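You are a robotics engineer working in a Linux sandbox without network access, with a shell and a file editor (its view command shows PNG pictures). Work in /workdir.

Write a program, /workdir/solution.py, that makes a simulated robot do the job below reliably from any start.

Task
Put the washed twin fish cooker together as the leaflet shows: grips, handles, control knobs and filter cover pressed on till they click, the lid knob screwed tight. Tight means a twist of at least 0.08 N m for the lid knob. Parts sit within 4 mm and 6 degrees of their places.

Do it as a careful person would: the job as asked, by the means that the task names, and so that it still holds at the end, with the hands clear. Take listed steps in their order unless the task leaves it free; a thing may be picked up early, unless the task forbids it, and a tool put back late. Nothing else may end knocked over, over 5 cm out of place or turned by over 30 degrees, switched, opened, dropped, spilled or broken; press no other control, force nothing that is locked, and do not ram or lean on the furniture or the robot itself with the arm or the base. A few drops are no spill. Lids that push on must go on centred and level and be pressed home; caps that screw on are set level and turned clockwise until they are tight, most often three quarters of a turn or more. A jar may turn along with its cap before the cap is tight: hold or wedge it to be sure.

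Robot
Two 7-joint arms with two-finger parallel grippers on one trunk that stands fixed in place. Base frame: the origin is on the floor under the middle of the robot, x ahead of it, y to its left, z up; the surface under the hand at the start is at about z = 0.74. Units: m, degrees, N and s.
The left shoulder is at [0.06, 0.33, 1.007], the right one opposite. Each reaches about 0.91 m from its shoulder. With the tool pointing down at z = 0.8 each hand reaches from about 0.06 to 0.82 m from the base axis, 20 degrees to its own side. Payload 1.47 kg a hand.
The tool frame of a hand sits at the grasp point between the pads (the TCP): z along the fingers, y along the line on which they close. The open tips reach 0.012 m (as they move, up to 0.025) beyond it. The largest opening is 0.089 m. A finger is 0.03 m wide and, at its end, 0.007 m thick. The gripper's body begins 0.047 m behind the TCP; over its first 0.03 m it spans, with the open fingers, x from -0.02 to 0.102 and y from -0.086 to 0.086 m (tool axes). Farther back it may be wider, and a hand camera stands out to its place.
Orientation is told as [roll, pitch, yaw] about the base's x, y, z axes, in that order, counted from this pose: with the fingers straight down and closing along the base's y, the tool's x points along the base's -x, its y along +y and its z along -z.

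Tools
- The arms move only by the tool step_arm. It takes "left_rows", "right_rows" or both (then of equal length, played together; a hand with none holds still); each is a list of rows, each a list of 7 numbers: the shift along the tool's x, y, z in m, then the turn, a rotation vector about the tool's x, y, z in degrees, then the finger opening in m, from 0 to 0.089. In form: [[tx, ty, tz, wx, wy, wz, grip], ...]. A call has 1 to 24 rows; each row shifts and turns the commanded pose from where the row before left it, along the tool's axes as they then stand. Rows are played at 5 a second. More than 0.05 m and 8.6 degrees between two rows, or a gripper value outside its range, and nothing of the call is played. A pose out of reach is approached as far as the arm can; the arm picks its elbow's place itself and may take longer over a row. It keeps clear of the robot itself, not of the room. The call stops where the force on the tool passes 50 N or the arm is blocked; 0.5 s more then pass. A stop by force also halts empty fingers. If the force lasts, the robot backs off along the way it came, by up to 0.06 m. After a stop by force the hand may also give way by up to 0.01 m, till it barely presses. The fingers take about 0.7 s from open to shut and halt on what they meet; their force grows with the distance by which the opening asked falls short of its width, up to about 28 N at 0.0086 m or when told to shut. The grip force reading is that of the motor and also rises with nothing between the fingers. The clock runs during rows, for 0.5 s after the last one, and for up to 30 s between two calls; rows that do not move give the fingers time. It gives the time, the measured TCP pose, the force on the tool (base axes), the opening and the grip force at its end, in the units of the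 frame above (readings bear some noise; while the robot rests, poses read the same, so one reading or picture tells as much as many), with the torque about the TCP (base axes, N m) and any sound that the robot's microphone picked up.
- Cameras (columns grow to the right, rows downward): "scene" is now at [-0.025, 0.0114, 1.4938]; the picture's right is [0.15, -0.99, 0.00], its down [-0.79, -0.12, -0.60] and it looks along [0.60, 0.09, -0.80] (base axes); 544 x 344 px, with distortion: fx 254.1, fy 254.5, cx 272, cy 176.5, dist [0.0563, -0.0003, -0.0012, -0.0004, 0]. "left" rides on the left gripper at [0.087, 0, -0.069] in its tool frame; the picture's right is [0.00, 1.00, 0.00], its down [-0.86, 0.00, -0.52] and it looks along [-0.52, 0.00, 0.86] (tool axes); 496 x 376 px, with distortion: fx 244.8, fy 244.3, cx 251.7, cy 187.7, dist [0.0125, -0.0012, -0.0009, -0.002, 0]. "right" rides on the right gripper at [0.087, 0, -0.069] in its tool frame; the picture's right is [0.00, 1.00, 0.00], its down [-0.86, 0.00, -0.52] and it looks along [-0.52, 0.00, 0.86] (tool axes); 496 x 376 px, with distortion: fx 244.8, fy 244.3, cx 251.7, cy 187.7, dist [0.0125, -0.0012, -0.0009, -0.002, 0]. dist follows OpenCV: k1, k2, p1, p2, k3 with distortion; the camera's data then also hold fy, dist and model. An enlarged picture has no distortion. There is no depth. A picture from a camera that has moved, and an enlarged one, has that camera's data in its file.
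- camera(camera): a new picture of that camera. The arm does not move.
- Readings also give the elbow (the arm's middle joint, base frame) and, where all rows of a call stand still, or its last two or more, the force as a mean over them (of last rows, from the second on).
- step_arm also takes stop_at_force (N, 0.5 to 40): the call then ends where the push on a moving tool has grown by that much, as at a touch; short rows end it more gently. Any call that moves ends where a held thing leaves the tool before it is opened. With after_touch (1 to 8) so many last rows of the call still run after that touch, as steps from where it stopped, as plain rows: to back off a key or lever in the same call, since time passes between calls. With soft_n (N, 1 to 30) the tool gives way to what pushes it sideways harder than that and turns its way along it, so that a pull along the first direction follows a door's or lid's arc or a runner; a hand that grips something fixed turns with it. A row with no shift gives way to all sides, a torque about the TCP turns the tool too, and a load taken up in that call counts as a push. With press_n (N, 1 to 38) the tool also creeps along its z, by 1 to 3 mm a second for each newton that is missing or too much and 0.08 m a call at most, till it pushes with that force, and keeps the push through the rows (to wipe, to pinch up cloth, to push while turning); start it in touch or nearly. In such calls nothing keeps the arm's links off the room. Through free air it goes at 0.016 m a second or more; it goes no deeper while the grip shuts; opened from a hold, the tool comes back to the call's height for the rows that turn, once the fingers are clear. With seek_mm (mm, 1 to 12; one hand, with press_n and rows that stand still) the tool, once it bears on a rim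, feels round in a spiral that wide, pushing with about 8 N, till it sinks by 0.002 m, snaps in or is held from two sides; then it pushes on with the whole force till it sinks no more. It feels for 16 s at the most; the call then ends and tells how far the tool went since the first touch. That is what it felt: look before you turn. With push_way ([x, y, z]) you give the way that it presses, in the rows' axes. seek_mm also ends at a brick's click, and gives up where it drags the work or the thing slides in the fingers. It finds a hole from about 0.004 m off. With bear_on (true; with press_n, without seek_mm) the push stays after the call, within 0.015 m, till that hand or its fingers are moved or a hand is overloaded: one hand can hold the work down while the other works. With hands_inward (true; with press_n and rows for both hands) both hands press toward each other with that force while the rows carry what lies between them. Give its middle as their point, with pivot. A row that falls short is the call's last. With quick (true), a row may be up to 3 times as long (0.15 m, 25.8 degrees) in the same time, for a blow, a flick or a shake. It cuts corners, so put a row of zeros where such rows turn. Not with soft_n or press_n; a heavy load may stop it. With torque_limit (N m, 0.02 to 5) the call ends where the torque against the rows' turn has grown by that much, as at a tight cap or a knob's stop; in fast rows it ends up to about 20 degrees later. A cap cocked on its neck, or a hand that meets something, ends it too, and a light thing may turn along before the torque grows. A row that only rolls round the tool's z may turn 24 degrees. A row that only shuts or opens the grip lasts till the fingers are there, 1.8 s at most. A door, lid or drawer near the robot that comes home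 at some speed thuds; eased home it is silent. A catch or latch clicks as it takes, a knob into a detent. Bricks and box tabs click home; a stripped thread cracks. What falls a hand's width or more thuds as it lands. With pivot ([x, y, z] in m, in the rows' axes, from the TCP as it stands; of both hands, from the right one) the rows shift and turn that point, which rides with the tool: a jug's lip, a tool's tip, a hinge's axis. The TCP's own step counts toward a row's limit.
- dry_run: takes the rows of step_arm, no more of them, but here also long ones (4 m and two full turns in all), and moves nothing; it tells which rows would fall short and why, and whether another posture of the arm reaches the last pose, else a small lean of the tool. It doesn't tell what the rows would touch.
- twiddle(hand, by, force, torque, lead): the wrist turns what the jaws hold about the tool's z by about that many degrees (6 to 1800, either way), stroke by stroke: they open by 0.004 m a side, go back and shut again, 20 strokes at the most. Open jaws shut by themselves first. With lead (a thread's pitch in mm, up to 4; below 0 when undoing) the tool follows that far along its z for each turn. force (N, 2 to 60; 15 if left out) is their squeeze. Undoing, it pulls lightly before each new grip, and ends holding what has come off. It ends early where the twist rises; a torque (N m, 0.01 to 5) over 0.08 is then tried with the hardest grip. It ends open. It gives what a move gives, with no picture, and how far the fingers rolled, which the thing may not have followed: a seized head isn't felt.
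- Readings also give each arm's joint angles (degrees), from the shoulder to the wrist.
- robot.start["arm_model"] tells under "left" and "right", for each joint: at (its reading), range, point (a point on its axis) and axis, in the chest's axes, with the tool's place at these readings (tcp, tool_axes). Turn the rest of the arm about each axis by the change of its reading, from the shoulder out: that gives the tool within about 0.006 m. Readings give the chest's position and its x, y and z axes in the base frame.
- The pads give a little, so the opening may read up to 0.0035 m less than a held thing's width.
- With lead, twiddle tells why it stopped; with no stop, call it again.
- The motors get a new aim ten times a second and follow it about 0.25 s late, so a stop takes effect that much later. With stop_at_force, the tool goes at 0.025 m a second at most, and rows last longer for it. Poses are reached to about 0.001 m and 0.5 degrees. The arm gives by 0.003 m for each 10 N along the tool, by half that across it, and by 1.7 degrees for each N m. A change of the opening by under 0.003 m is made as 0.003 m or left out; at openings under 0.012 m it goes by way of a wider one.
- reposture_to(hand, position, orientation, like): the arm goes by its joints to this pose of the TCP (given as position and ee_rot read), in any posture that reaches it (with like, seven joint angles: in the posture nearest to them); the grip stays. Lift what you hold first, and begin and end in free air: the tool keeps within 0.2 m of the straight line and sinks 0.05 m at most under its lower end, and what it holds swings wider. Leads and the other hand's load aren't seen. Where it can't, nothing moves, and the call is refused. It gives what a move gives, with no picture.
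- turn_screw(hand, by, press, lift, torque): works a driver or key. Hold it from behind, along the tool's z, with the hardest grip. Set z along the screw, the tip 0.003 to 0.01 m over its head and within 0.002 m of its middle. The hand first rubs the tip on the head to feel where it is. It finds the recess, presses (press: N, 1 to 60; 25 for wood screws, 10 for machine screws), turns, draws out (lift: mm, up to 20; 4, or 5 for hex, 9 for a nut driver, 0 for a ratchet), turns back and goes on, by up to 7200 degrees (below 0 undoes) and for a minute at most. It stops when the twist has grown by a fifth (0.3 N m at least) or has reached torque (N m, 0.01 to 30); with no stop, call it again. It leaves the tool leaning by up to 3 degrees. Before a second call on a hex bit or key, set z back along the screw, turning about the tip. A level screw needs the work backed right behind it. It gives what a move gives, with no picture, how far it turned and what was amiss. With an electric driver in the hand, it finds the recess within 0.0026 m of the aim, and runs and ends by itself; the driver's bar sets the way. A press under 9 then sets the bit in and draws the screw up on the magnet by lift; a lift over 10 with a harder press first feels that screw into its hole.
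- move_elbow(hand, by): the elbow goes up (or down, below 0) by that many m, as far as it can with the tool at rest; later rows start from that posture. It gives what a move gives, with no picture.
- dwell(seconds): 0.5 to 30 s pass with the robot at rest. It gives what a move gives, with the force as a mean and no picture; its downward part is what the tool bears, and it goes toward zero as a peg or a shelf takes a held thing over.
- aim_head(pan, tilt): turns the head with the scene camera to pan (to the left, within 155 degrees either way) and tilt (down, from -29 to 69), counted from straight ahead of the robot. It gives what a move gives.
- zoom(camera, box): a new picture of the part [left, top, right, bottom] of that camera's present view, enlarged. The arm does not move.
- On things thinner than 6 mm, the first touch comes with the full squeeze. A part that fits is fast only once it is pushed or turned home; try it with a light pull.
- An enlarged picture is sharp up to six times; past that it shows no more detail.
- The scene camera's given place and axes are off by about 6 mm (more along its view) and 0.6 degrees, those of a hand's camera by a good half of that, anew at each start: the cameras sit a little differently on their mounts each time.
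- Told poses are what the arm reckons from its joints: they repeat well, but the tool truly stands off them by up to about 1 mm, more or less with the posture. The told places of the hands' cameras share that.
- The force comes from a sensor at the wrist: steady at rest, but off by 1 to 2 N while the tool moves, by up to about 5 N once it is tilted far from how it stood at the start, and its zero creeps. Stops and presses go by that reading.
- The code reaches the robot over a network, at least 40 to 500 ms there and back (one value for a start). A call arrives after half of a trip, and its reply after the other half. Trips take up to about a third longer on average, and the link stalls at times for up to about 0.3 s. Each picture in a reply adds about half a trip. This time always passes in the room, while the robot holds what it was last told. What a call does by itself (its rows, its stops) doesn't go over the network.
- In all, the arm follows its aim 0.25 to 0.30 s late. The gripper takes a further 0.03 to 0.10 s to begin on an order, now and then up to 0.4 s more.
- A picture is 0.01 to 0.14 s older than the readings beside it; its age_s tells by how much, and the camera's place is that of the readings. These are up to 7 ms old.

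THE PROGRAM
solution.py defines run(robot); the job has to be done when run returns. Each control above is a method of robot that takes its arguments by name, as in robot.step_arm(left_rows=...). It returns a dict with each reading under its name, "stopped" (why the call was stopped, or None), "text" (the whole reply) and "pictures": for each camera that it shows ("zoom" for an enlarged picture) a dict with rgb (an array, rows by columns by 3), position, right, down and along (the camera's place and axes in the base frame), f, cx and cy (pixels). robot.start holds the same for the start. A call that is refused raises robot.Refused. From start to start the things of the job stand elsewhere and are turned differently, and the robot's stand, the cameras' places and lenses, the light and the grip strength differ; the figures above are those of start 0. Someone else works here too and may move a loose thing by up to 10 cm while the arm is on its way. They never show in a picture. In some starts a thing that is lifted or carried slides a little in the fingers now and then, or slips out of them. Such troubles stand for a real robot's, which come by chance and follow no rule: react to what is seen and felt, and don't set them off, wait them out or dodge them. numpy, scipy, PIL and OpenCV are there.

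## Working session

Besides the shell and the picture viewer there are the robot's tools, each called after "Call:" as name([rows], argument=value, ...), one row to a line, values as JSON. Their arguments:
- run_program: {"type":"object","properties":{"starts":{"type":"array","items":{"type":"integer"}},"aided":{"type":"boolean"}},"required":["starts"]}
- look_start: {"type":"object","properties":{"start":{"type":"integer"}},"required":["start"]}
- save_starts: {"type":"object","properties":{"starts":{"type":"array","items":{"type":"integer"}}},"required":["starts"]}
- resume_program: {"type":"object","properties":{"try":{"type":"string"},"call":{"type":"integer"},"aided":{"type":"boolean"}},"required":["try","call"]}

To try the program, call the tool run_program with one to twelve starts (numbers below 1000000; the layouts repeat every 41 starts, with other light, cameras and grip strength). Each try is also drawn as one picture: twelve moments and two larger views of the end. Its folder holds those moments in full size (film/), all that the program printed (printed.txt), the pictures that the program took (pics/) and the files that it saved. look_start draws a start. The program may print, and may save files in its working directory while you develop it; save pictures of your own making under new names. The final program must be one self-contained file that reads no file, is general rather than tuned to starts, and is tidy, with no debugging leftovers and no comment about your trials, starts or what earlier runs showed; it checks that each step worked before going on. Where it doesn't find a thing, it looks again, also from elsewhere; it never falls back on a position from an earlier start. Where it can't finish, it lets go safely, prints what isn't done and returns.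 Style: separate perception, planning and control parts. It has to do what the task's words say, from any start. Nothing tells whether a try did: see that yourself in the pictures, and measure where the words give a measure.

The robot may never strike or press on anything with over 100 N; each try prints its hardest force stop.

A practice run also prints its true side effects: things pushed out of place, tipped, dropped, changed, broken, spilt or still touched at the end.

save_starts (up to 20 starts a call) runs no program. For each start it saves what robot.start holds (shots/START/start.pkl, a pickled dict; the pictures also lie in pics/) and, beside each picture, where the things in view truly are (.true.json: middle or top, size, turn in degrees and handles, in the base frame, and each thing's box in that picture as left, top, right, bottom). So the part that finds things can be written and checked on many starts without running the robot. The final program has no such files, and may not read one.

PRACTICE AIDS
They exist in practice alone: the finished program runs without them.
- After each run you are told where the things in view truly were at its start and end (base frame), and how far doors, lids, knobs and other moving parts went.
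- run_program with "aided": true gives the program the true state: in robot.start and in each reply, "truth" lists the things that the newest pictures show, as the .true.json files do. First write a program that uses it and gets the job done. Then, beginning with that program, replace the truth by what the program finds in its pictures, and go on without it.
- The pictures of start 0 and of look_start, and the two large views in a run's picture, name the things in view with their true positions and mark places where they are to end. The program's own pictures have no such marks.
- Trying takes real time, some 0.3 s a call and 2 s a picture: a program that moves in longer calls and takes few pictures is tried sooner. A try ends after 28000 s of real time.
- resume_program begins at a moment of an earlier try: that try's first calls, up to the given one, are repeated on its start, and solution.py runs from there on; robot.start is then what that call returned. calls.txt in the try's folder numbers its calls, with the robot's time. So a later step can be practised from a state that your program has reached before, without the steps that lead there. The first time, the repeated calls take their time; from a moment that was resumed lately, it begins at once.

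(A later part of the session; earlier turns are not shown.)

```bash
cd /workdir && cat src/e_search.py
```

```text
class Chart:
    """Views laid onto level planes over a patch of the room and averaged, for matching outlines seen from above."""

    def __init__(self, views, low, high, cell):
        self.views, self.low, self.cell = views, np.array(low, float), cell
        self.shape = tuple(fft.next_fast_len(int(n)) for n in (np.array(high) - low) / cell)
        self.features = [self._features(view) for view in views]
        self.spectra = {}

    def _features(self, view):
        """For each pixel the doubled heading of its edge and its colour classes, times its weight, and the weight."""
        cell = self.cell * view.f / (view.eye[2] - MAT_TOP)
        image = cv2.GaussianBlur(view.smooth, (0, 0), max(0.3 * cell - 0.5, 0.1))
        slopes = np.stack([cv2.Sobel(image, -1, *order) for order in ((1, 0), (0, 1))], -1) / 8
        energy = (slopes ** 2).sum(-1)
        level = unit(view.gradient(np.indices(view.size).T[:, :, None], slopes)[..., :2]) @ (1, 1j)
        edges = (level ** 2 * energy).mean(2) / (energy.mean(2) + max(0.7, 4 * np.median(energy)))
        weight = np.zeros(view.size[::-1], np.float32)
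        weight[3:-3, 3:-3] = 1
        for boxes, place in view.blockers:
            for pixels, depths in zip(*view.project(apply(place, corners(boxes)))):
                if depths.min() > 0.01:
                    cv2.fillConvexPoly(weight, cv2.convexHull(pixels.astype(np.int32)), 0)
        rays = unit(np.dstack([np.indices(view.size).T - view.centre, np.full_like(weight, view.f)]))
        weight = cv2.erode(weight, np.ones((7, 7))) * np.maximum(-rays @ view.pose[2, :3], 0) ** 3
        layers = np.dstack([2.5 * edges.real, 2.5 * edges.imag, colour_classes(view.rgb, view.white), np.ones_like(weight)])
        return cv2.GaussianBlur((layers * weight[..., None]).astype(np.float32), (0, 0), 0.8 * cell)

    def level(self, z):
        """The mean features on the plane at that height: edges first, then the colour classes."""
        total = 0
        for view, features in zip(self.views, self.features):
            to_room = np.array([[0, self.cell, self.low[0]], [self.cell, 0, self.low[1]], [0, 0, z]])
            to_room[:, 2] -= view.eye
            warp = view.pinhole @ view.pose[:3, :3].T @ to_room
            total = total + cv2.warpPerspective(features, warp, self.shape[::-1], flags=cv2.INTER_LINEAR | cv2.WARP_INVERSE_MAP)
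        mean = total[..., :-1] / (total[..., -1:] + 0.1)
        return [mean[..., 0] + 1j * mean[..., 1], *mean[..., 2:].transpose(2, 0, 1)]

    def matches(self, kind, rest, floor):
        """Matches (score, pose) for a kind of thing that lies in a given way at a given height, the best first."""
        points, weights, layers = template(kind.shape, rest)
        heights = MAT_TOP + np.round((points[:, 2] + floor - MAT_TOP) / (8 * MM)) * 8 * MM
        radius = np.linalg.norm(points[:, :2], axis=1).max()
        span = kind.yaws or (0, kind.period if abs(rest[2, 2]) > 0.99 else 360)
        yaws = np.arange(*span, min(np.degrees(1.7 * self.cell / radius), 12))
        best, best_yaw = np.full(self.shape, -np.inf), np.zeros(self.shape)
        for yaw in yaws:
            spin = np.exp(1j * np.radians(yaw))
            cells = points[:, :2] @ (1, 1j) * spin / self.cell
            cells = np.round([cells.real, cells.imag]).astype(int) % np.array(self.shape)[:, None]
            spectrum = 0
            for z, layer in set(zip(heights, layers)):
                chosen = (heights == z) & (layers == layer)
                stamp = np.zeros(self.shape, np.complex64)
                np.add.at(stamp, tuple(cells[:, chosen]), weights[chosen] * (1 if layer else spin ** 2))
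                if (z, layer) not in self.spectra:
                    self.spectra[z, layer] = fft.fft2(self.level(z)[layer])
                spectrum = spectrum + self.spectra[z, layer] * fft.fft2(stamp).conj()
            score = fft.ifft2(spectrum).real
            best_yaw[score > best], best = yaw, np.maximum(best, score)
        peaks = np.argwhere(best == cv2.dilate(best, np.ones((7, 7))))
        peaks = peaks[np.argsort(-best[tuple(peaks.T)])[:60]]
        return [(best[tuple(peak)], flat(*(self.low + peak * self.cell), floor, best_yaw[tuple(peak)]) @ rest) for peak in peaks]


def resting(kind, roll, pitch=0):
    """The pose of a thing that lies turned about its x and y axes, with its lowest point at height 0."""
    rotation = tumbled(roll, pitch)
    return pose(-UP * (corners(kind.shape.boxes) @ rotation[2]).min(), rotation)


def template(shape, rest):
    """The edge points and spots that show from above, their weights and their layers in a chart."""
    points, weights = [], []
    for eye in itertools.product((-0.08, 0.08), (-0.08, 0.08), (0.6,)):
        rows, local = showing_edges(shape, apply(inverse(rest), eye))[:2]
        points.append(apply(rest, local))
        weights.append(-((rows[:, 3:6] @ rest[:2, :3].T @ (1, 1j)) ** 2))
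    points, weights = np.vstack(points), np.concatenate(weights)
    bands = np.round(points[:, 2] / 0.015).astype(int)
    keep = np.bincount(bands - bands.min(), np.abs(weights))[bands - bands.min()] > 0.015 * np.abs(weights).sum()
    points, weights = points[keep], weights[keep] / np.abs(weights[keep]).sum()
    spots = np.full(len(shape.spots), 0.5 / max(len(shape.spots), 1))
    return (np.vstack([points, apply(rest, shape.spots)]), np.r_[weights, spots],
            np.r_[np.zeros(len(points), int), 1 + shape.colours])


def best_views(thing, views, count):
    """The views that show the thing largest, one for each place of a camera."""
    def size(view):
        return view.shows(thing.corners).mean() * view.f / np.linalg.norm(thing.middle - view.eye)
    chosen = []
    for view in sorted(views, key=size, reverse=True):
        if len(chosen) < count and size(view) > 0 and all(np.linalg.norm(view.eye - v.eye) > 0.01 for v in chosen):
            chosen.append(view)
    return chosen


def in_sight(thing, views):
    """1 if a thing lies within the views, less if too much of it is outside for a match to mean much."""
    return ramp(np.any([view.shows(thing.corners) for view in views], 0).mean(), 0.3, 0.8)


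def turn_to_pointer(knob, views, things):
    """Turns a knob's pose to the line on its top."""
    angles = np.arange(0, 360, 2)
    sines, cosines = np.sin(np.radians(angles)), np.cos(np.radians(angles))
    local = np.array([np.c_[r * sines, -r * cosines, np.full(len(angles), 17.2)] for r in range(5, 12)])
    points, total = apply(knob.pose, local * MM), np.zeros(len(angles))
    for view in views:
        colours = view.sample(view.smooth, view.project(points)[0])
        sides = [np.roll(colours, steps, 1) - colours for steps in (-11, 11)]
        ridge = np.sqrt(np.maximum(sides[0] * sides[1], 0)).mean(2)
        shown = view.shows(points.reshape(-1, 3), [thing for thing in things if thing is not knob])
        total += np.median(ridge * shown.reshape(ridge.shape), 0)
    total = sum(np.roll(total, steps) for steps in range(-3, 4))
    line = Thing(POINTER, knob.pose @ flat(0, 0, 0, angles[total.argmax()]))
    guesses = [(place, doubt(1, 0.1, 0.1, 12), (1.5, 1, 1, 0.7), 0 if place is line.pose else 0.1)
               for place in (line.pose, *beside(line.pose, 2 * MM))]
    fit_best(line, guesses, views, [])
    knob.pose = knob.pose @ flat(0, 0, 0, yaw_of(inverse(knob.pose) @ line.pose))


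def mark_evidence(mark, views, things):
    """Above 0 if the views show the mark, below 0 if they should and don't, 0 if none of them faces it."""
    fit({mark: doubt(0.7, 0.7, 1, 2)}, views, things, (2, 1.5, 1))
    face, total = mark.pose[:3, :3] @ mark.kind.shape.rows[0, 9:12], 0.0
    for view in views:
        edges = Edges(mark, view, things)
        if len(edges.local) > 3:
            facing = ramp(face @ unit(view.eye - mark.pose[:3, 3]), 0.15, 0.6)
            total += facing * (edges.measure(MM)[3] - 0.3).sum() / len(mark.kind.shape.rows)
    return total


def stability(space, thing, place):
    """1 if a thing can lie in that place, less if it leans with nothing to prop it, 0 if it floats or is sunk."""
    level = thing.kind.at_rest(place)
    level = thing.grounded(level, thing.lowest(place))
    room, room_if_level = space.clearance([place, level], thing.boxes, 0.01)
    propped = gap(place, level)[1] < 2 or room_if_level < room - MM
    return (-9 * MM < room < 5 * MM) * (1 if propped else 0.55)


class Scene:
    """What is known about the room: the parts, and the fixtures that are to be left alone."""

    SHOWS, LIKELY, SURE = 0.22, 0.3, 0.45

    def __init__(self):
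        self.parts, self.fixtures = [], []

    def all(self, kind):
        return [thing for thing in self.parts + self.fixtures if thing.kind is kind]

    def space(self, without=None):
        return Space([(thing.boxes, thing.pose) for thing in self.parts + self.fixtures if not thing.borne_by([without])])

    def on_table(self, points, margin=0.0):
        table = self.all(TABLE)[0]
        return (np.abs(apply(inverse(table.pose), points)[..., :2]) < table.boxes[0, 1, :2] - margin).all(-1)

    def mat_depths(self, points):
        """How far inside the rim of a mat the points lie. Off the mats that is negative."""
        depths = [(mat.boxes[0, 1, :2] - np.abs(apply(inverse(mat.pose), points)[..., :2])).min(-1)
                  for mat in self.all(WIDE_MAT) + self.all(NARROW_MAT)]
        return np.max(depths + [np.full(points.shape[:-1], -1.0)], 0)

    def vacant(self, thing):
        """Whether a thing that seems to be seen is over the table, and not where another is known to be."""
        peers = self.all(thing.kind) if thing.kind.fixed else self.parts
        bodies = [(other.hull if other.kind is thing.kind else other.boxes, other.pose)
                  for other in peers + self.all(LEAFLET) + self.all(STAND)]
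        core = np.linspace((*thing.middle[:2], thing.bottom + 2 * MM), thing.middle, 4)
        return self.on_table(thing.middle) and not (bodies and Space(bodies).distance(core).min() < 0)

    def score(self, thing, support, views):
        """How well a thing matches the views. None can reach into the table."""
        possible = thing.kind.fixed or ramp(thing.bottom, TABLE_TOP - 0.012, TABLE_TOP - 0.005)
        return possible * support * (0.3 + 0.7 * colour_match(thing, views, self.parts))

    def sight(self, kind, chart, views):
        """The best match for a kind of thing that isn't known yet, and its score."""
        best, size = (None, 0.0), np.ptp(kind.shape.boxes[..., :2])
        for angle, floor in itertools.product(kind.rests, kind.floors):
            guesses = (Thing(kind, place) for _, place in chart.matches(kind, resting(kind, angle), floor))
            for thing in itertools.islice(filter(self.vacant, guesses), 4 if size > 0.1 else 8):
                close = best_views(thing, views, 4)
                if kind.fixed:
                    support = fit({thing: doubt(15, 0.3, 0.05, 3)}, close, self.parts, (14, 12, 9, 6, 4, 3))
                else:
                    support = fit({thing: doubt(6, 6, np.degrees(0.008 / size), 8)}, close, self.parts, (8, *WIDE[:-1]))
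                score = self.score(thing, support[thing], close) * (kind.fixed or in_sight(thing, close))
                if score > best[1] and self.vacant(thing):
                    best = thing, score
        return best

    def find(self, kinds, views, low, high, cell):
        """Looks in the views for those things of the kinds that aren't known yet."""
        chart = Chart([view for view in views if view.whole], low, high, cell)
        for kind in kinds:
            for _ in range(kind.count - len(self.all(kind))):
                thing, score = self.sight(kind, chart, views)
                if score > (0.1 if kind.fixed else self.LIKELY):
                    (self.fixtures if kind.fixed else self.parts).append(thing)
                    if kind.stand:
                        self.fixtures.append(Thing(kind.stand, thing.pose))
                        self.fixtures[-1].attach(thing)

    def trace(self, kind, chart, views):
        """Like sight, for a thing that has fallen: it may lie on any face, or lean, on whatever stands there."""
        space, best = self.space(), (None, 0.0)
        tops = space.tops(chart.low + np.indices(chart.shape).T[::3, ::3] * chart.cell, 0, TABLE_TOP + 0.2)
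        levels = np.unique(np.round((tops[(tops > TABLE_TOP - MM) & (tops < TABLE_TOP + 0.2)] - TABLE_TOP) / (8 * MM)))
        groups = [[(attitude, TABLE_TOP + level * 8 * MM) for level in levels]
                  for attitude in [(angle, 0) for angle in kind.rests] + list(kind.tumbles)]
        if kind in BULKY:
            sides = circle(1, count=4)[:2 if kind.period == 180 else 4].round()
            groups += [[(tuple(angle * side), MAT_TOP) for side in sides for angle in angles] for angles in ((8, 16), (25, 35))]
        for group in groups:
            matches = [match for attitude, floor in group for match in chart.matches(kind, resting(kind, *attitude), floor)[:20]]
            places = np.array([place for _, place in sorted(matches, key=lambda match: -match[0])])
            guesses = []
            for place in places[np.abs(space.clearance(places, kind.shape.boxes, 0.02) - 2 * MM) < 9 * MM]:
                if len(guesses) < 6 and not any(alike(place, guess.pose, 6 * MM, 20) for guess in guesses):
                    guesses += filter(self.vacant, [Thing(kind, place)])
            for thing in guesses:
                close = best_views(thing, views, 4)
                score = self.measure_fallen(thing, close) * in_sight(thing, close)
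                if score > best[1]:
                    best = thing, score
        return best

    def measure_fallen(self, thing, views):
        """Refines the pose of a thing that may lean any way. Returns how well it matches the views."""
        space, free = self.space(thing), doubt(5, 5, 10, 8)
        share = fit({thing: free}, views, self.parts, WIDE)[thing]
        if share > self.SHOWS / 2:
            level = thing.kind.at_rest(thing.pose)
            guesses = [(place, doubt(3, 4, 0.1, 4), WIDE, 0) for place in (level, *beside(level, 3 * MM))]
            guesses += [(place, free, WIDE, 0.1) for place in leaning(thing.pose)] + [(thing.pose, free, NARROW, 0)]
            share = fit_best(thing, guesses, views, self.parts, functools.partial(stability, space, thing))
            share = self.orient(thing, views, share)
        borne = stability(space, thing, thing.pose) > 0
        return borne * self.score(thing, share, views) * (1 - showing_through(thing, views, self.parts))

    def tell_twins(self, thing, views):
        """Of the poses in which a fallen thing has the same outline, takes the one that fits where its mark shows."""
        places, others = thing.kind.look_alikes(thing.pose), [part for part in self.parts if part is not thing]
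        if len(places) > 1:
            scores = [mark_evidence(Thing(thing.kind.mark, place), views, others) + 0.02 * place[2, 2] for place in places]
            if max(scores) > scores[0] + 0.08:
                thing.pose = places[np.argmax(scores)]
                self.measure_fallen(thing, views)

    def let_fall(self, thing):
        """Supposes a thing that is no longer held to lie on what is below it."""
        top = self.space(thing).tops(thing.middle[None], 0, thing.bottom)[0]
        thing.pose = thing.kind.at_rest(thing.pose)
        thing.pose = raised(thing.pose, min(max(top, TABLE_TOP) - thing.bottom, 0))

    def lies(self, thing):
        """The ways in which a thing may lie where it is, on a mat, off it or on its rim: (pose, doubt, handicap)."""
        level, middle = thing.kind.at_rest(thing.pose), thing.middle
        points = apply(level, corners(thing.boxes).reshape(-1, 3))
        depths = self.mat_depths(points[points[:, 2] < points[:, 2].min() + 4 * MM])
        result = [(thing.grounded(level, MAT_TOP), doubt(4, 0.2, 0.1, 6), 0.3 * (depths.max() < -5 * MM)),
                  (thing.grounded(level, TABLE_TOP), doubt(4, 0.2, 0.1, 6), 0.3 * (depths.max() > 5 * MM))]
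        if depths.max() > -5 * MM and self.mat_depths(middle) < 5 * MM:
            inward = self.mat_depths(middle + MM * np.eye(3)) - self.mat_depths(middle)
            lean = min(np.degrees(np.arctan2(MAT_TOP - TABLE_TOP, -depths.min())), 30)
            result += [(thing.grounded(place, TABLE_TOP), doubt(4, 0.7, 0.4 * lean, 6), 0.06)
                       for place in (thing.pose, about(middle, turn(np.cross(inward, UP), lean)) @ level)]
        return result

    def measure(self, thing, views, reaches=WIDE):
        """Refines the pose of a loose thing. Returns how well it matches the views."""
        if thing.bottom > MAT_TOP + 0.015:
            fit({thing: doubt(2, 0.5, 1, 3)}, views, self.parts, NARROW)
        else:
            free = doubt(4, 3, np.degrees(0.005 / np.ptp(thing.boxes[..., :2])), 6)
            fit({thing: free}, views, self.parts, reaches)
            guesses = [(place, its_doubt, reaches, handicap) for place, its_doubt, handicap in self.lies(thing)]
            guesses.append((thing.pose, free, NARROW, 0.35))
            fit_best(thing, guesses, views, self.parts, lambda place: max(stability(self.space(thing), thing, place), 0.5))
        sliding = doubt(3, 0.1, 0.1, 2)
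        guesses = [(place, sliding, NARROW, 0.02) for place in beside(thing.pose)]
        share = fit_best(thing, guesses + [(thing.pose, sliding, NARROW, 0)], views, self.parts)
        return self.score(thing, self.orient(thing, views, share), views)

    def orient(self, thing, views, share):
        """Turns a knob that shows its pointer the right way round. Returns the share of its edges that is then found."""
        if thing.kind.pointer and thing.pose[2, 2] > 0.5:
            turn_to_pointer(thing, views, self.parts)
            return fit({thing: doubt(1, 0.2, 0.1, 0.1)}, views, self.parts, NARROW)[thing]
        return share

    def calibrate(self, views):
        """Fits the cameras of the views, which are known to see their fingers right, along with the parts."""
        for reaches in (WIDE, NARROW):
            doubts = {view.camera: doubt_at_pads(view.camera.pose, np.eye(4), WIDEST, (0.4, 0.4, 0.4), (0.4, 0.4, 0.4))
                      for view in views}
            for part in self.parts:
                self.measure(part, best_views(part, views, 4), reaches)
                if alike(part.pose, part.kind.at_rest(part.pose), MM, 0.5):
                    doubts[part] = doubt(4, 0.3, 0.1, 3)
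            fit(doubts, views, self.parts, reaches)

    def find_table(self, views):
        """Lays the table along the far and the right border of the wood, if enough of that shows. Walls stand there."""
        chart, size = Chart(views, (0, -1), (1.4, 1.4), 6 * MM), np.ptp(TABLE.shape.boxes[0], axis=0)
        wood = chart.level(TABLE_TOP)[1 + WOOD] > 0.35
        xs, ys = (chart.low[i] + chart.cell * np.flatnonzero(wood.sum(1 - i) > 12) for i in (0, 1))
        if len(xs) * chart.cell < 0.85 * size[0] or len(ys) * chart.cell < 0.7 * size[1]:
            return False
        table = Thing(TABLE, flat(xs.max() - size[0] / 2, ys.min() + size[1] / 2, TABLE_TOP - size[2]))
        self.fixtures += [table, Thing(WALL, table.pose), Thing(UNSEEN, table.pose)]
        for fixture in self.fixtures[-2:]:
            fixture.attach(table)
        fit({table: doubt(10, 0.3, 0.05, 1)}, views, [], (14, 12, 9, 6, 4, 3))
        return True

    def survey_table(self, views):
        """Measures the table, and with it the walls, from near by."""
        table = self.all(TABLE)[0]
        places = [table.pose, *beside(table.pose, 0.01), *beside(table.pose, 0.025, 8)]
        fit_best(table, [(place, doubt(25, 0.3, 0.05, 2), (20, 14, 10, 7, 5, 4, 3), 0) for place in places], views, self.parts)

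    def refind(self, thing, views, radius, fallen=False):
        """Measures a thing, and looks around it in case that it has been moved. Returns how well it matches."""
        measure, search = (self.measure_fallen, self.trace) if fallen else (self.measure, self.sight)
        score, everything = measure(thing, best_views(thing, views, 4) if fallen else views), self.parts
        riders = [part for part in self.parts if part.borne_by([thing])]
        size = np.ptp(thing.boxes[..., :2])
        chart = Chart([view for view in views if view.whole], thing.middle[:2] - radius - size,
                      thing.middle[:2] + radius + size, 3 * MM if size + radius > 0.2 else 2 * MM)
        self.parts = [part for part in everything if part not in riders]
        rival, rival_score = search(merged(thing, riders) if len(riders) > 1 else thing.kind, chart, views)
        self.parts = everything
        if rival_score >= self.LIKELY:
            before = thing.pose
            twin = max(thing.kind.look_alikes(rival.pose), key=lambda place: place[:3, 2] @ before[:3, 2])
            unlike = max(ramp(gap(twin, before)[0], 0.01, 0.03), fallen * ramp(abs(tilt_of(twin) - tilt_of(before)), 15, 45))
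            if rival_score >= score + 0.1 * unlike:
                thing.pose = thing.kind.turned_like(twin, before)
                rival_score = rival_score if fallen else measure(thing, views)
                thing.pose, score = (thing.pose, rival_score) if rival_score >= score else (before, score)
        if fallen:
            self.tell_twins(thing, best_views(thing, views, 4))
        return score

    def gauge(self, thing, views, pushed=True):
        """Refines the pose of the cooker or of a part in it, which may have been pushed. Tells whether it shows."""
        before, height = thing.pose, (thing.base.pose @ thing.seat)[2, 3] if thing.base else TABLE_TOP
        place, play = flat(*before[:2, 3], height, yaw_of(before)), (0.1, 0.03)
        guesses = [(place, doubt(1, *play, 0.4), NARROW, 0)]
        if pushed:
            guesses += [(guess, doubt(4, *play, 2), WIDE, 0.08 if guess is place else 0.15) for guess in (place, *beside(place))]
        shows = bool(views) and fit_best(thing, guesses, views, self.parts) > self.SHOWS
        if not shows:
            thing.pose = before
        elif thing.kind.pointer:
            turn_to_pointer(thing, views, self.parts)
        return shows

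    def sits(self, thing, views, drop):
        """Whether a gauged part shows in its seat, and isn't caught on the way that it had to drop."""
        guesses = [(thing.pose, doubt(1, 0.1, 0.1, 0.4), NARROW, 0)]
        if drop:
            caught = [raised(thing.pose, drop), *leaning(raised(thing.pose, drop / 2), np.degrees(drop / 0.05))]
            guesses += [(place, doubt(3, 1, 3, 4), WIDE, 0.25) for place in caught]
        shows = fit_best(thing, guesses, views, self.parts) > self.SHOWS
        return shows and alike(thing.offset, thing.seat, 8 * MM, 8) and (thing.offset - thing.seat)[2, 3] < 3 * MM

    def gauge_load(self, hand, views):
        """Checks whether what a hand holds has slid or tipped between the pads. Returns its share found."""
        load, gripped = hand.load, hand.pose @ hand.gripped
        pads = apply(hand.pose, (0, 0, tip_reach(hand.width) - 0.008))

        def credit(place):
            slide = apply(place @ inverse(gripped), pads) - pads
            return (np.linalg.norm(slide[:2]) < 2.5 * MM) * np.interp(slide[2] / MM, (1, 1.5, 4, 4.5), (1, 0.8, 0.8, 0))

        firm = doubt_at_pads(load.pose, hand.pose, hand.width, (0.1, 0.1, 0.1), (0.1, 0.1, 0.1))
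        loose = doubt_at_pads(load.pose, hand.pose, hand.width, (1, 0.5, 2), (1, 4, 1))
        hinge = hand.pose[:3, 0 if load.kind is POT else 1]
        places = [raised(gripped, slide * MM) for slide in (3, 0, -4, -8)]
        places += [about(pads, turn(hinge, angle)) @ gripped for angle in (-5, 5)]
        guesses = [(gripped, firm, NARROW, 0), (load.pose, firm, NARROW, 0.1)] + [(place, loose, WIDE, 0.2) for place in places]
        share = fit_best(load, guesses, views, self.parts, credit)
        if load.kind.pointer and load.pose[2, 2] > 0.5:
            turn_to_pointer(load, views[-1:], self.parts)
        return share
```

```bash
cd /workdir && cat tmp/ed.py tmp/rp.py tmp/w3.py tmp/u4.py tmp/hr.py tmp/pt.sh; sed -n 150,220p devhooks.py
```

```text
import re,os
os.chdir('/workdir/src')
F={f[0]:f for f in os.listdir('.') if f.endswith('.py')}
def sub(k,old,new):
    s=open(F[k]).read(); assert s.count(old)==1,(k,s.count(old),old); open(F[k],'w').write(s.replace(old,new))
def fn(k,name,new):
    """replace a function / method ('Class.name' or 'name'); new='' deletes it"""
    s=open(F[k]).read(); start=0; ind=''
    if '.' in name:
        c,name=name.split('.'); start=re.search(rf'^class {c}\b',s,re.M).start(); ind='    '
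    m=re.compile(rf'^{ind}(@[^\n]*\n{ind})?(def|class) {name}\b.*?(?=^{ind}\S|^\S|\Z)',re.S|re.M).search(s,start); assert m,(k,name)
    old=m.group(0); tail=old[len(old.rstrip('\n')):]
    open(F[k],'w').write(s[:m.start()]+(new.strip('\n')+tail if new else '')+s[m.end():])
"""replay helpers: views of a run by call number, snapshots, overlays"""
import sys,time,json,glob,pickle; sys.path.insert(0,'/workdir'); sys.path.insert(0,'/workdir/tmp')
import dev
exec(dev.source('h'))
KINDS={k.name:k for k in PARTS+[TABLE,WIDE_MAT,NARROW_MAT,LEAFLET,WALL,UNSEEN,STAND]}
TN={'housing':'fish cooker housing','pot':'enamel oil pot','heater':'heater unit','guard':'element guard','basket':'small fry basket','lid':'fish cooker lid','red knob':'red heat knob','white knob':'white timer knob','handle':'basket handle'}
def tool_of(st,h): return pose(st[h+'_position'],Rotation.from_euler('xyz',st[h+'_ee_rot'],degrees=True).as_matrix())@DOWN
def mmv(v,d=1): return '('+' '.join(f'{x/MM:.{d}f}' for x in v)+')'
def ps(p,d=0): return f"{mmv(p[:3,3],d)}y{yaw_of(p):.{d}f}t{tilt_of(p):.{d}f}"
def dv(a,b,frame=None):
    d=difference(a,b); R=np.eye(3) if frame is None else frame[:3,:3].T
    return mmv(R@d[:3])+'['+' '.join(f'{x:.1f}' for x in np.degrees(R@d[3:]))+']'
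def start_truth(n):
    out=[]
    for f in sorted(glob.glob(f'/workdir/shots/{n%41}/pics/*.true.json')): out+=json.load(open(f))['things']
    return out
def terr(th,truth,num=False):
    c=[t for t in truth if t['name']==TN.get(th.kind.name,th.kind.name)]
    if not c: return None if num else ''
    b=th.boxes; m=apply(th.pose,(b[:,0].min(0)+b[:,1].max(0))/2)
    t=min(c,key=lambda t:np.linalg.norm(m-t['centre']))
    if num: return np.r_[(m-t['centre'])/MM,wrapped(yaw_of(th.pose)-t['yaw'],max(th.kind.period,1)),tilt_of(th.pose)-t['tilt']]
    return f"ERR{mmv(m-t['centre'],1)}y{wrapped(yaw_of(th.pose)-t['yaw'],max(th.kind.period,1)):.1f}t{tilt_of(th.pose):.0f}/{t['tilt']}"
class Run:
    def __init__(s,run,origin=None):
        s.dir=dev.folder(run); s.C=dev.calls(run,False); s.start=int(s.dir.split('start')[-1].split('_')[0])
        st=(dev.calls(origin,False) if origin else s.C)[0][2]; P={k:s.dec(p) for k,p in st['pictures'].items()}
        s.cams={h:Camera(P[h],tool_of(st,h)) for h in('left','right')}; s.first=P; s.looks=[]
        for c in s.cams.values(): c.told=c.pose
        try:
            with open(s.dir+'/looks.pkl','rb') as f:
                while True: s.looks.append(pickle.load(f))
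        except (EOFError,FileNotFoundError): pass
    def dec(s,p): return {**p,'rgb':cv2.imdecode(p['png'],1)}
    def readings(s,n):
        while 'left_position' not in s.C[n][2]: n-=1
        return s.C[n][2]
    def truth(s,n):
        t=s.C[n][2].get('truth') or []
        return t.get('things',[]) if isinstance(t,dict) else t
    def pics(s,a=0,b=10**9,side=None): return [n for n,(k,kw,r) in enumerate(s.C) if k in('camera','zoom') and a<=n<=b and kw['camera']!='scene' and side in(None,kw['camera'])]
    def view(s,n):
        k,kw,r=s.C[n]; h=kw['camera']; p=s.dec(list(r['pictures'].values())[0])
        if h=='scene': return View(p,Camera(p,np.eye(4)),np.eye(4))
        cam=s.cams[h]; T=tool_of(s.readings(n),h); w=s.readings(n)[h+'_gripper_width']
        v=View(p,cam,T,[(gripper_boxes(w)[:9]+np.array([[-2],[2]])*MM,T)]); v.n=n; v.side=h; v.width=w; return v
    def state(s,k): return pickle.load(open(f'{s.dir}/state_{k}.pkl','rb'))
    def scene(s,sn,mounts=True):
        al=[Thing(KINDS[n],p) for n,p,b,st in sn['things']]
        for t,(n,p,b,st) in zip(al,sn['things']): t.seat=st; t.attach(None if b is None else al[b])
        sc=Scene(); sc.parts,sc.fixtures=al[:sn['n']],al[sn['n']:]
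        if mounts:
            for h,m in zip(('left','right'),sn['mounts']): s.cams[h].pose=m
        return sc
    def look(s,n): return [l for l in s.looks if l[1]<=n][-1]
def overlay(view,things,scale=1,gamma=0.7,reach=1.0,only=None,dot=5):
    im=((view.rgb[...,::-1]/255.)**gamma*255).astype('u1')
    if scale!=1: im=cv2.resize(im,None,fx=scale,fy=scale,interpolation=cv2.INTER_CUBIC)
    im=np.ascontiguousarray(im)
    for t in only or things:
        e=Edges(t,view,things)
        if len(e.local)<1: continue
        pts,g,o,tr=e.measure(reach*MM)
        for p,k in zip(view.project(pts)[0],tr):
            q=(p+0.5)*scale-0.5; cv2.circle(im,(int(q[0]*8),int(q[1]*8)),dot,(0,255,0) if k>0.3 else (0,0,255),-1,cv2.LINE_AA,3)
    return im
def tile(ims,cols,name='tmp/m.png'):
    h=max(i.shape[0] for i in ims); w=max(i.shape[1] for i in ims); rows=-(-len(ims)//cols); out=np.zeros((rows*h,cols*w,3),'u1')
    for k,i in enumerate(ims): out[k//cols*h:k//cols*h+i.shape[0],k%cols*w:k%cols*w+i.shape[1]]=i
    cv2.imwrite('/workdir/'+name,out)
def crop(view,things,thing,px=220,size=None,only=None,plain=False):
    p,d=view.project(thing.middle); r=max(12,(size or np.ptp(thing.corners,axis=0).max()*0.9)*view.f/d); k=px/(2*r)
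    v=overlay(view,things,k,only=only or [thing],dot=6) if not plain else cv2.resize(((view.rgb[...,::-1]/255.)**0.7*255).astype('u1'),None,fx=k,fy=k,interpolation=cv2.INTER_CUBIC)
    v=cv2.copyMakeBorder(v,px,px,px,px,0); c=((p+0.5)*k+px).astype(int).clip(px//2,np.array(v.shape[1::-1])-px//2-1)
    return v[c[1]-px//2:c[1]+px//2,c[0]-px//2:c[0]+px//2].copy()
def survey_views(R):
    end=[int(l.split()[0]) for l in open(R.dir+'/trace.txt') if 'mount left' in l][0]
    return [R.view(n) for n in R.pics(0,end)]
def first_state(R): return R.state(0 if glob.glob(R.dir+'/state_0.pkl') else 'end')
class FakeLink:
    def __init__(s,R): s.readings={**R.C[0][2],'pictures':R.first}
def crew_at(R,n,sn=None):
    """hands, scene and planner as they were after call n"""
    L=FakeLink(R); H=[Hand(L,'left',(0,15,-15),(0.41,0.29,0.15),20),Hand(L,'right',*RIGHT)]
    L.readings=R.readings(n); sn=sn or R.look(n)[3]; S=R.scene(sn)
    for h,m in zip(H,sn['mounts']): h.camera.pose=m
    return H,S,Planner(S,H)
RIGHT=((30,44,17),(0.44,0.09,0.55),90)
from rp import *
def why(r,n,kind):
    R=Run(r); H,S,P=crew_at(R,n); c=[t for t in S.parts if t.kind.name.startswith(kind) and t.base is None]; t=c[0] if len(c)==1 else max(c,key=lambda t:tilt_of(t.pose))
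    print(r,ps(t.pose),'bottom',round(t.bottom,4),'matdepth',np.round(S.mat_depths(t.corners).max()*1e3))
    G=grasps_of(t.kind)
    for h in H:
        pk=P.picks(h,t,G); print(' ',h.side,len(G),len(pk),[(round(c,1),ps(g.hold),round(o*1e3)) for c,g,o in pk[:2]])
        tools=t.pose@np.array([g.hold for g in G]); ok=np.degrees(np.arccos(-tools[:,2,2].clip(-1,1)))<76
        sp=Space(P.bodies(h,t)); gaps=np.array([sp.clearance(tl,gripper_boxes(g.width+0.005),0.01)[0] if o else -1 for tl,g,o in zip(tools,G,ok)])
        b=np.argsort(-gaps)[:3]; print('   best gaps',[(round(gaps[i]*1e3,1),ps(G[i].hold),round(G[i].width*1e3)) for i in b])
    return H,S,P,t
if __name__=='__main__':
    for a in sys.argv[1:]:
        r,n,k=a.split(':'); why(r,int(n),k)
"""u4.py RUN call kind: mark evidence of the twins in the look at that call"""
from rp import *
R=Run(sys.argv[1]); n=int(sys.argv[2]); kind=sys.argv[3]
tag,_,vs,sn=[l for l in R.looks if l[1]<=n and 'twins' in l[0]][-1]; S=R.scene(sn); V=[R.view(v[0]) for v in vs]
t=min([t for t in S.parts if t.kind.name.startswith(kind)],key=lambda t:(t.base is not None,np.linalg.norm(t.middle-V[-1].eye))); O=[p for p in S.parts if p is not t]; ims=[]
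print(ps(t.pose),terr(t,R.truth(n)),[v.n for v in V])
M=[]
for p in t.kind.look_alikes(t.pose):
    m=Thing(t.kind.mark,p); print(ps(p),round(mark_evidence(m,V,O),2),[len(Edges(m,v,O).local) for v in V]); M.append(m)
ims=[crop(v,O,t,250,0.06,only=M) for v in V]
if len(sys.argv)>4:
    R=Run(sys.argv[4]); n=int(sys.argv[5]); tag,_,vs,sn=[l for l in R.looks if l[1]<=n and 'load' in l[0]][-1]; S=R.scene(sn); t=S.all(WHITE_KNOB)[0]
    for v in vs: v=R.view(v[0]); ims+= [crop(v,S.parts,t,250,0.03,only=[t,Thing(POINTER,t.pose)]),crop(v,S.parts,t,250,0.03,plain=True)]
tile(ims,4)
"""hr.py RUN:call ... : replay the hunt whose prehunt look is at that call"""
from rp import *
def replay(R,n,verbose=True):
    tag,m,vs,sn=[l for l in R.looks if l[1]==n and l[0].startswith('prehunt')][0]; _,radius,name=tag.split(' ',2)
    after=[l for l in R.looks if l[1]==n and l[0].startswith('hunt')][0][3]
    S=R.scene(sn); V=[R.view(v[0]) for v in vs]
    i=max([i for i,t in enumerate(S.parts) if t.kind.name==name],key=lambda i:np.abs(after['things'][i][1]-sn['things'][i][1]).sum()); t=S.parts[i]
    if t.base is not None: t.attach(None)
    t0=time.time(); s=S.refind(t,V,float(radius),True); old=Thing(t.kind,after['things'][i][1])
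    return f"{R.start}:{n} {radius} {name} {s:.2f} {ps(t.pose)} {terr(t,R.truth(n))} | old {terr(old,R.truth(n))} {time.time()-t0:.0f}s"
if __name__=='__main__':
    for a in sys.argv[1:]:
        r,n=a.split(':'); print(replay(Run(r),int(n)),flush=True)
#!/bin/bash
cd /workdir/tmp
printf '%s\n' 029_start41 029_start42 029_start43 031_start44 029_start45 031_start46 030_start47 031_start48 031_start49 031_start50 031_start51 031_start52 031_start53 030_start54 031_start55 031_start56 030_start57 030_start58 031_start59 031_start60 | OMP_NUM_THREADS=1 OPENBLAS_NUM_THREADS=1 xargs -P $(nproc) -n 2 python plantest.py | sort
                if t.pose[2,2]<0: flip(t)
        except Setback:
            F.recover()
    for h in P.hands: crew.park(h)
import os
_run=globals()['exp_'+OPTS['exp']] if 'exp' in OPTS else run
def run(robot):
    D.rec=dev.Recorder(robot); D.log=open('trace.txt','w'); D.looks=open('looks.pkl','wb'); D.setbacks=[]; D.t0=time.time(); D.crew=D.fitter=None
    try: _run(D.rec)
    except Exception: T(traceback.format_exc()); print(traceback.format_exc()[-100:])
    T('END',f'real {time.time()-D.t0:.0f}s'); print(f'real {time.time()-D.t0:.0f}s',D.setbacks[:8])
    pickle.dump(snap(),open('state_end.pkl','wb'))
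@hook(Scene,'tell_twins')
def _(old,self,t,views):
    b=t.pose; old(self,t,views)
    if t.kind.mark: T('  twins',len(views),ps(b),'->',ps(t.pose),terr(t)); keep('twins '+t.kind.name,views)
if 'stress' in OPTS:
    D.count=None; D.rng=None
    @hook(Hand,'hold')
    def _(old,self,thing):
        old(self,thing); D.count=None
        if D.rng is None: D.rng=np.random.default_rng(int(abs(self.link.robot.start['left_position'][0])*1e4)+int(OPTS.get('seed',0)))
        if thing and thing.kind is not HEATER and D.rng.random()<float(OPTS['stress']): D.count=int(D.rng.integers(6,34))
    @hook(Hand,'play')
    def _(old,self,steps,**o):
        if D.count is None or not self.load or o or len(steps)<4: return old(self,steps,**o)
        if D.count>len(steps)-2: D.count-=len(steps)-2; return old(self,steps,**o)
        k=D.count; D.count=None; w=min(self.width+0.012,WIDEST)
        rows=[[*map(float,s),float(self.opening if i<k else w)] for i,s in enumerate(steps[:k+2])]
        T('STRESS',self.load.kind.name,ps(self.load.pose))
        self.link.call('step_arm',**{f'{self.side}_rows':rows}); old(self,[np.zeros(6)])
        raise Setback('stress: the held thing left the tool')
```

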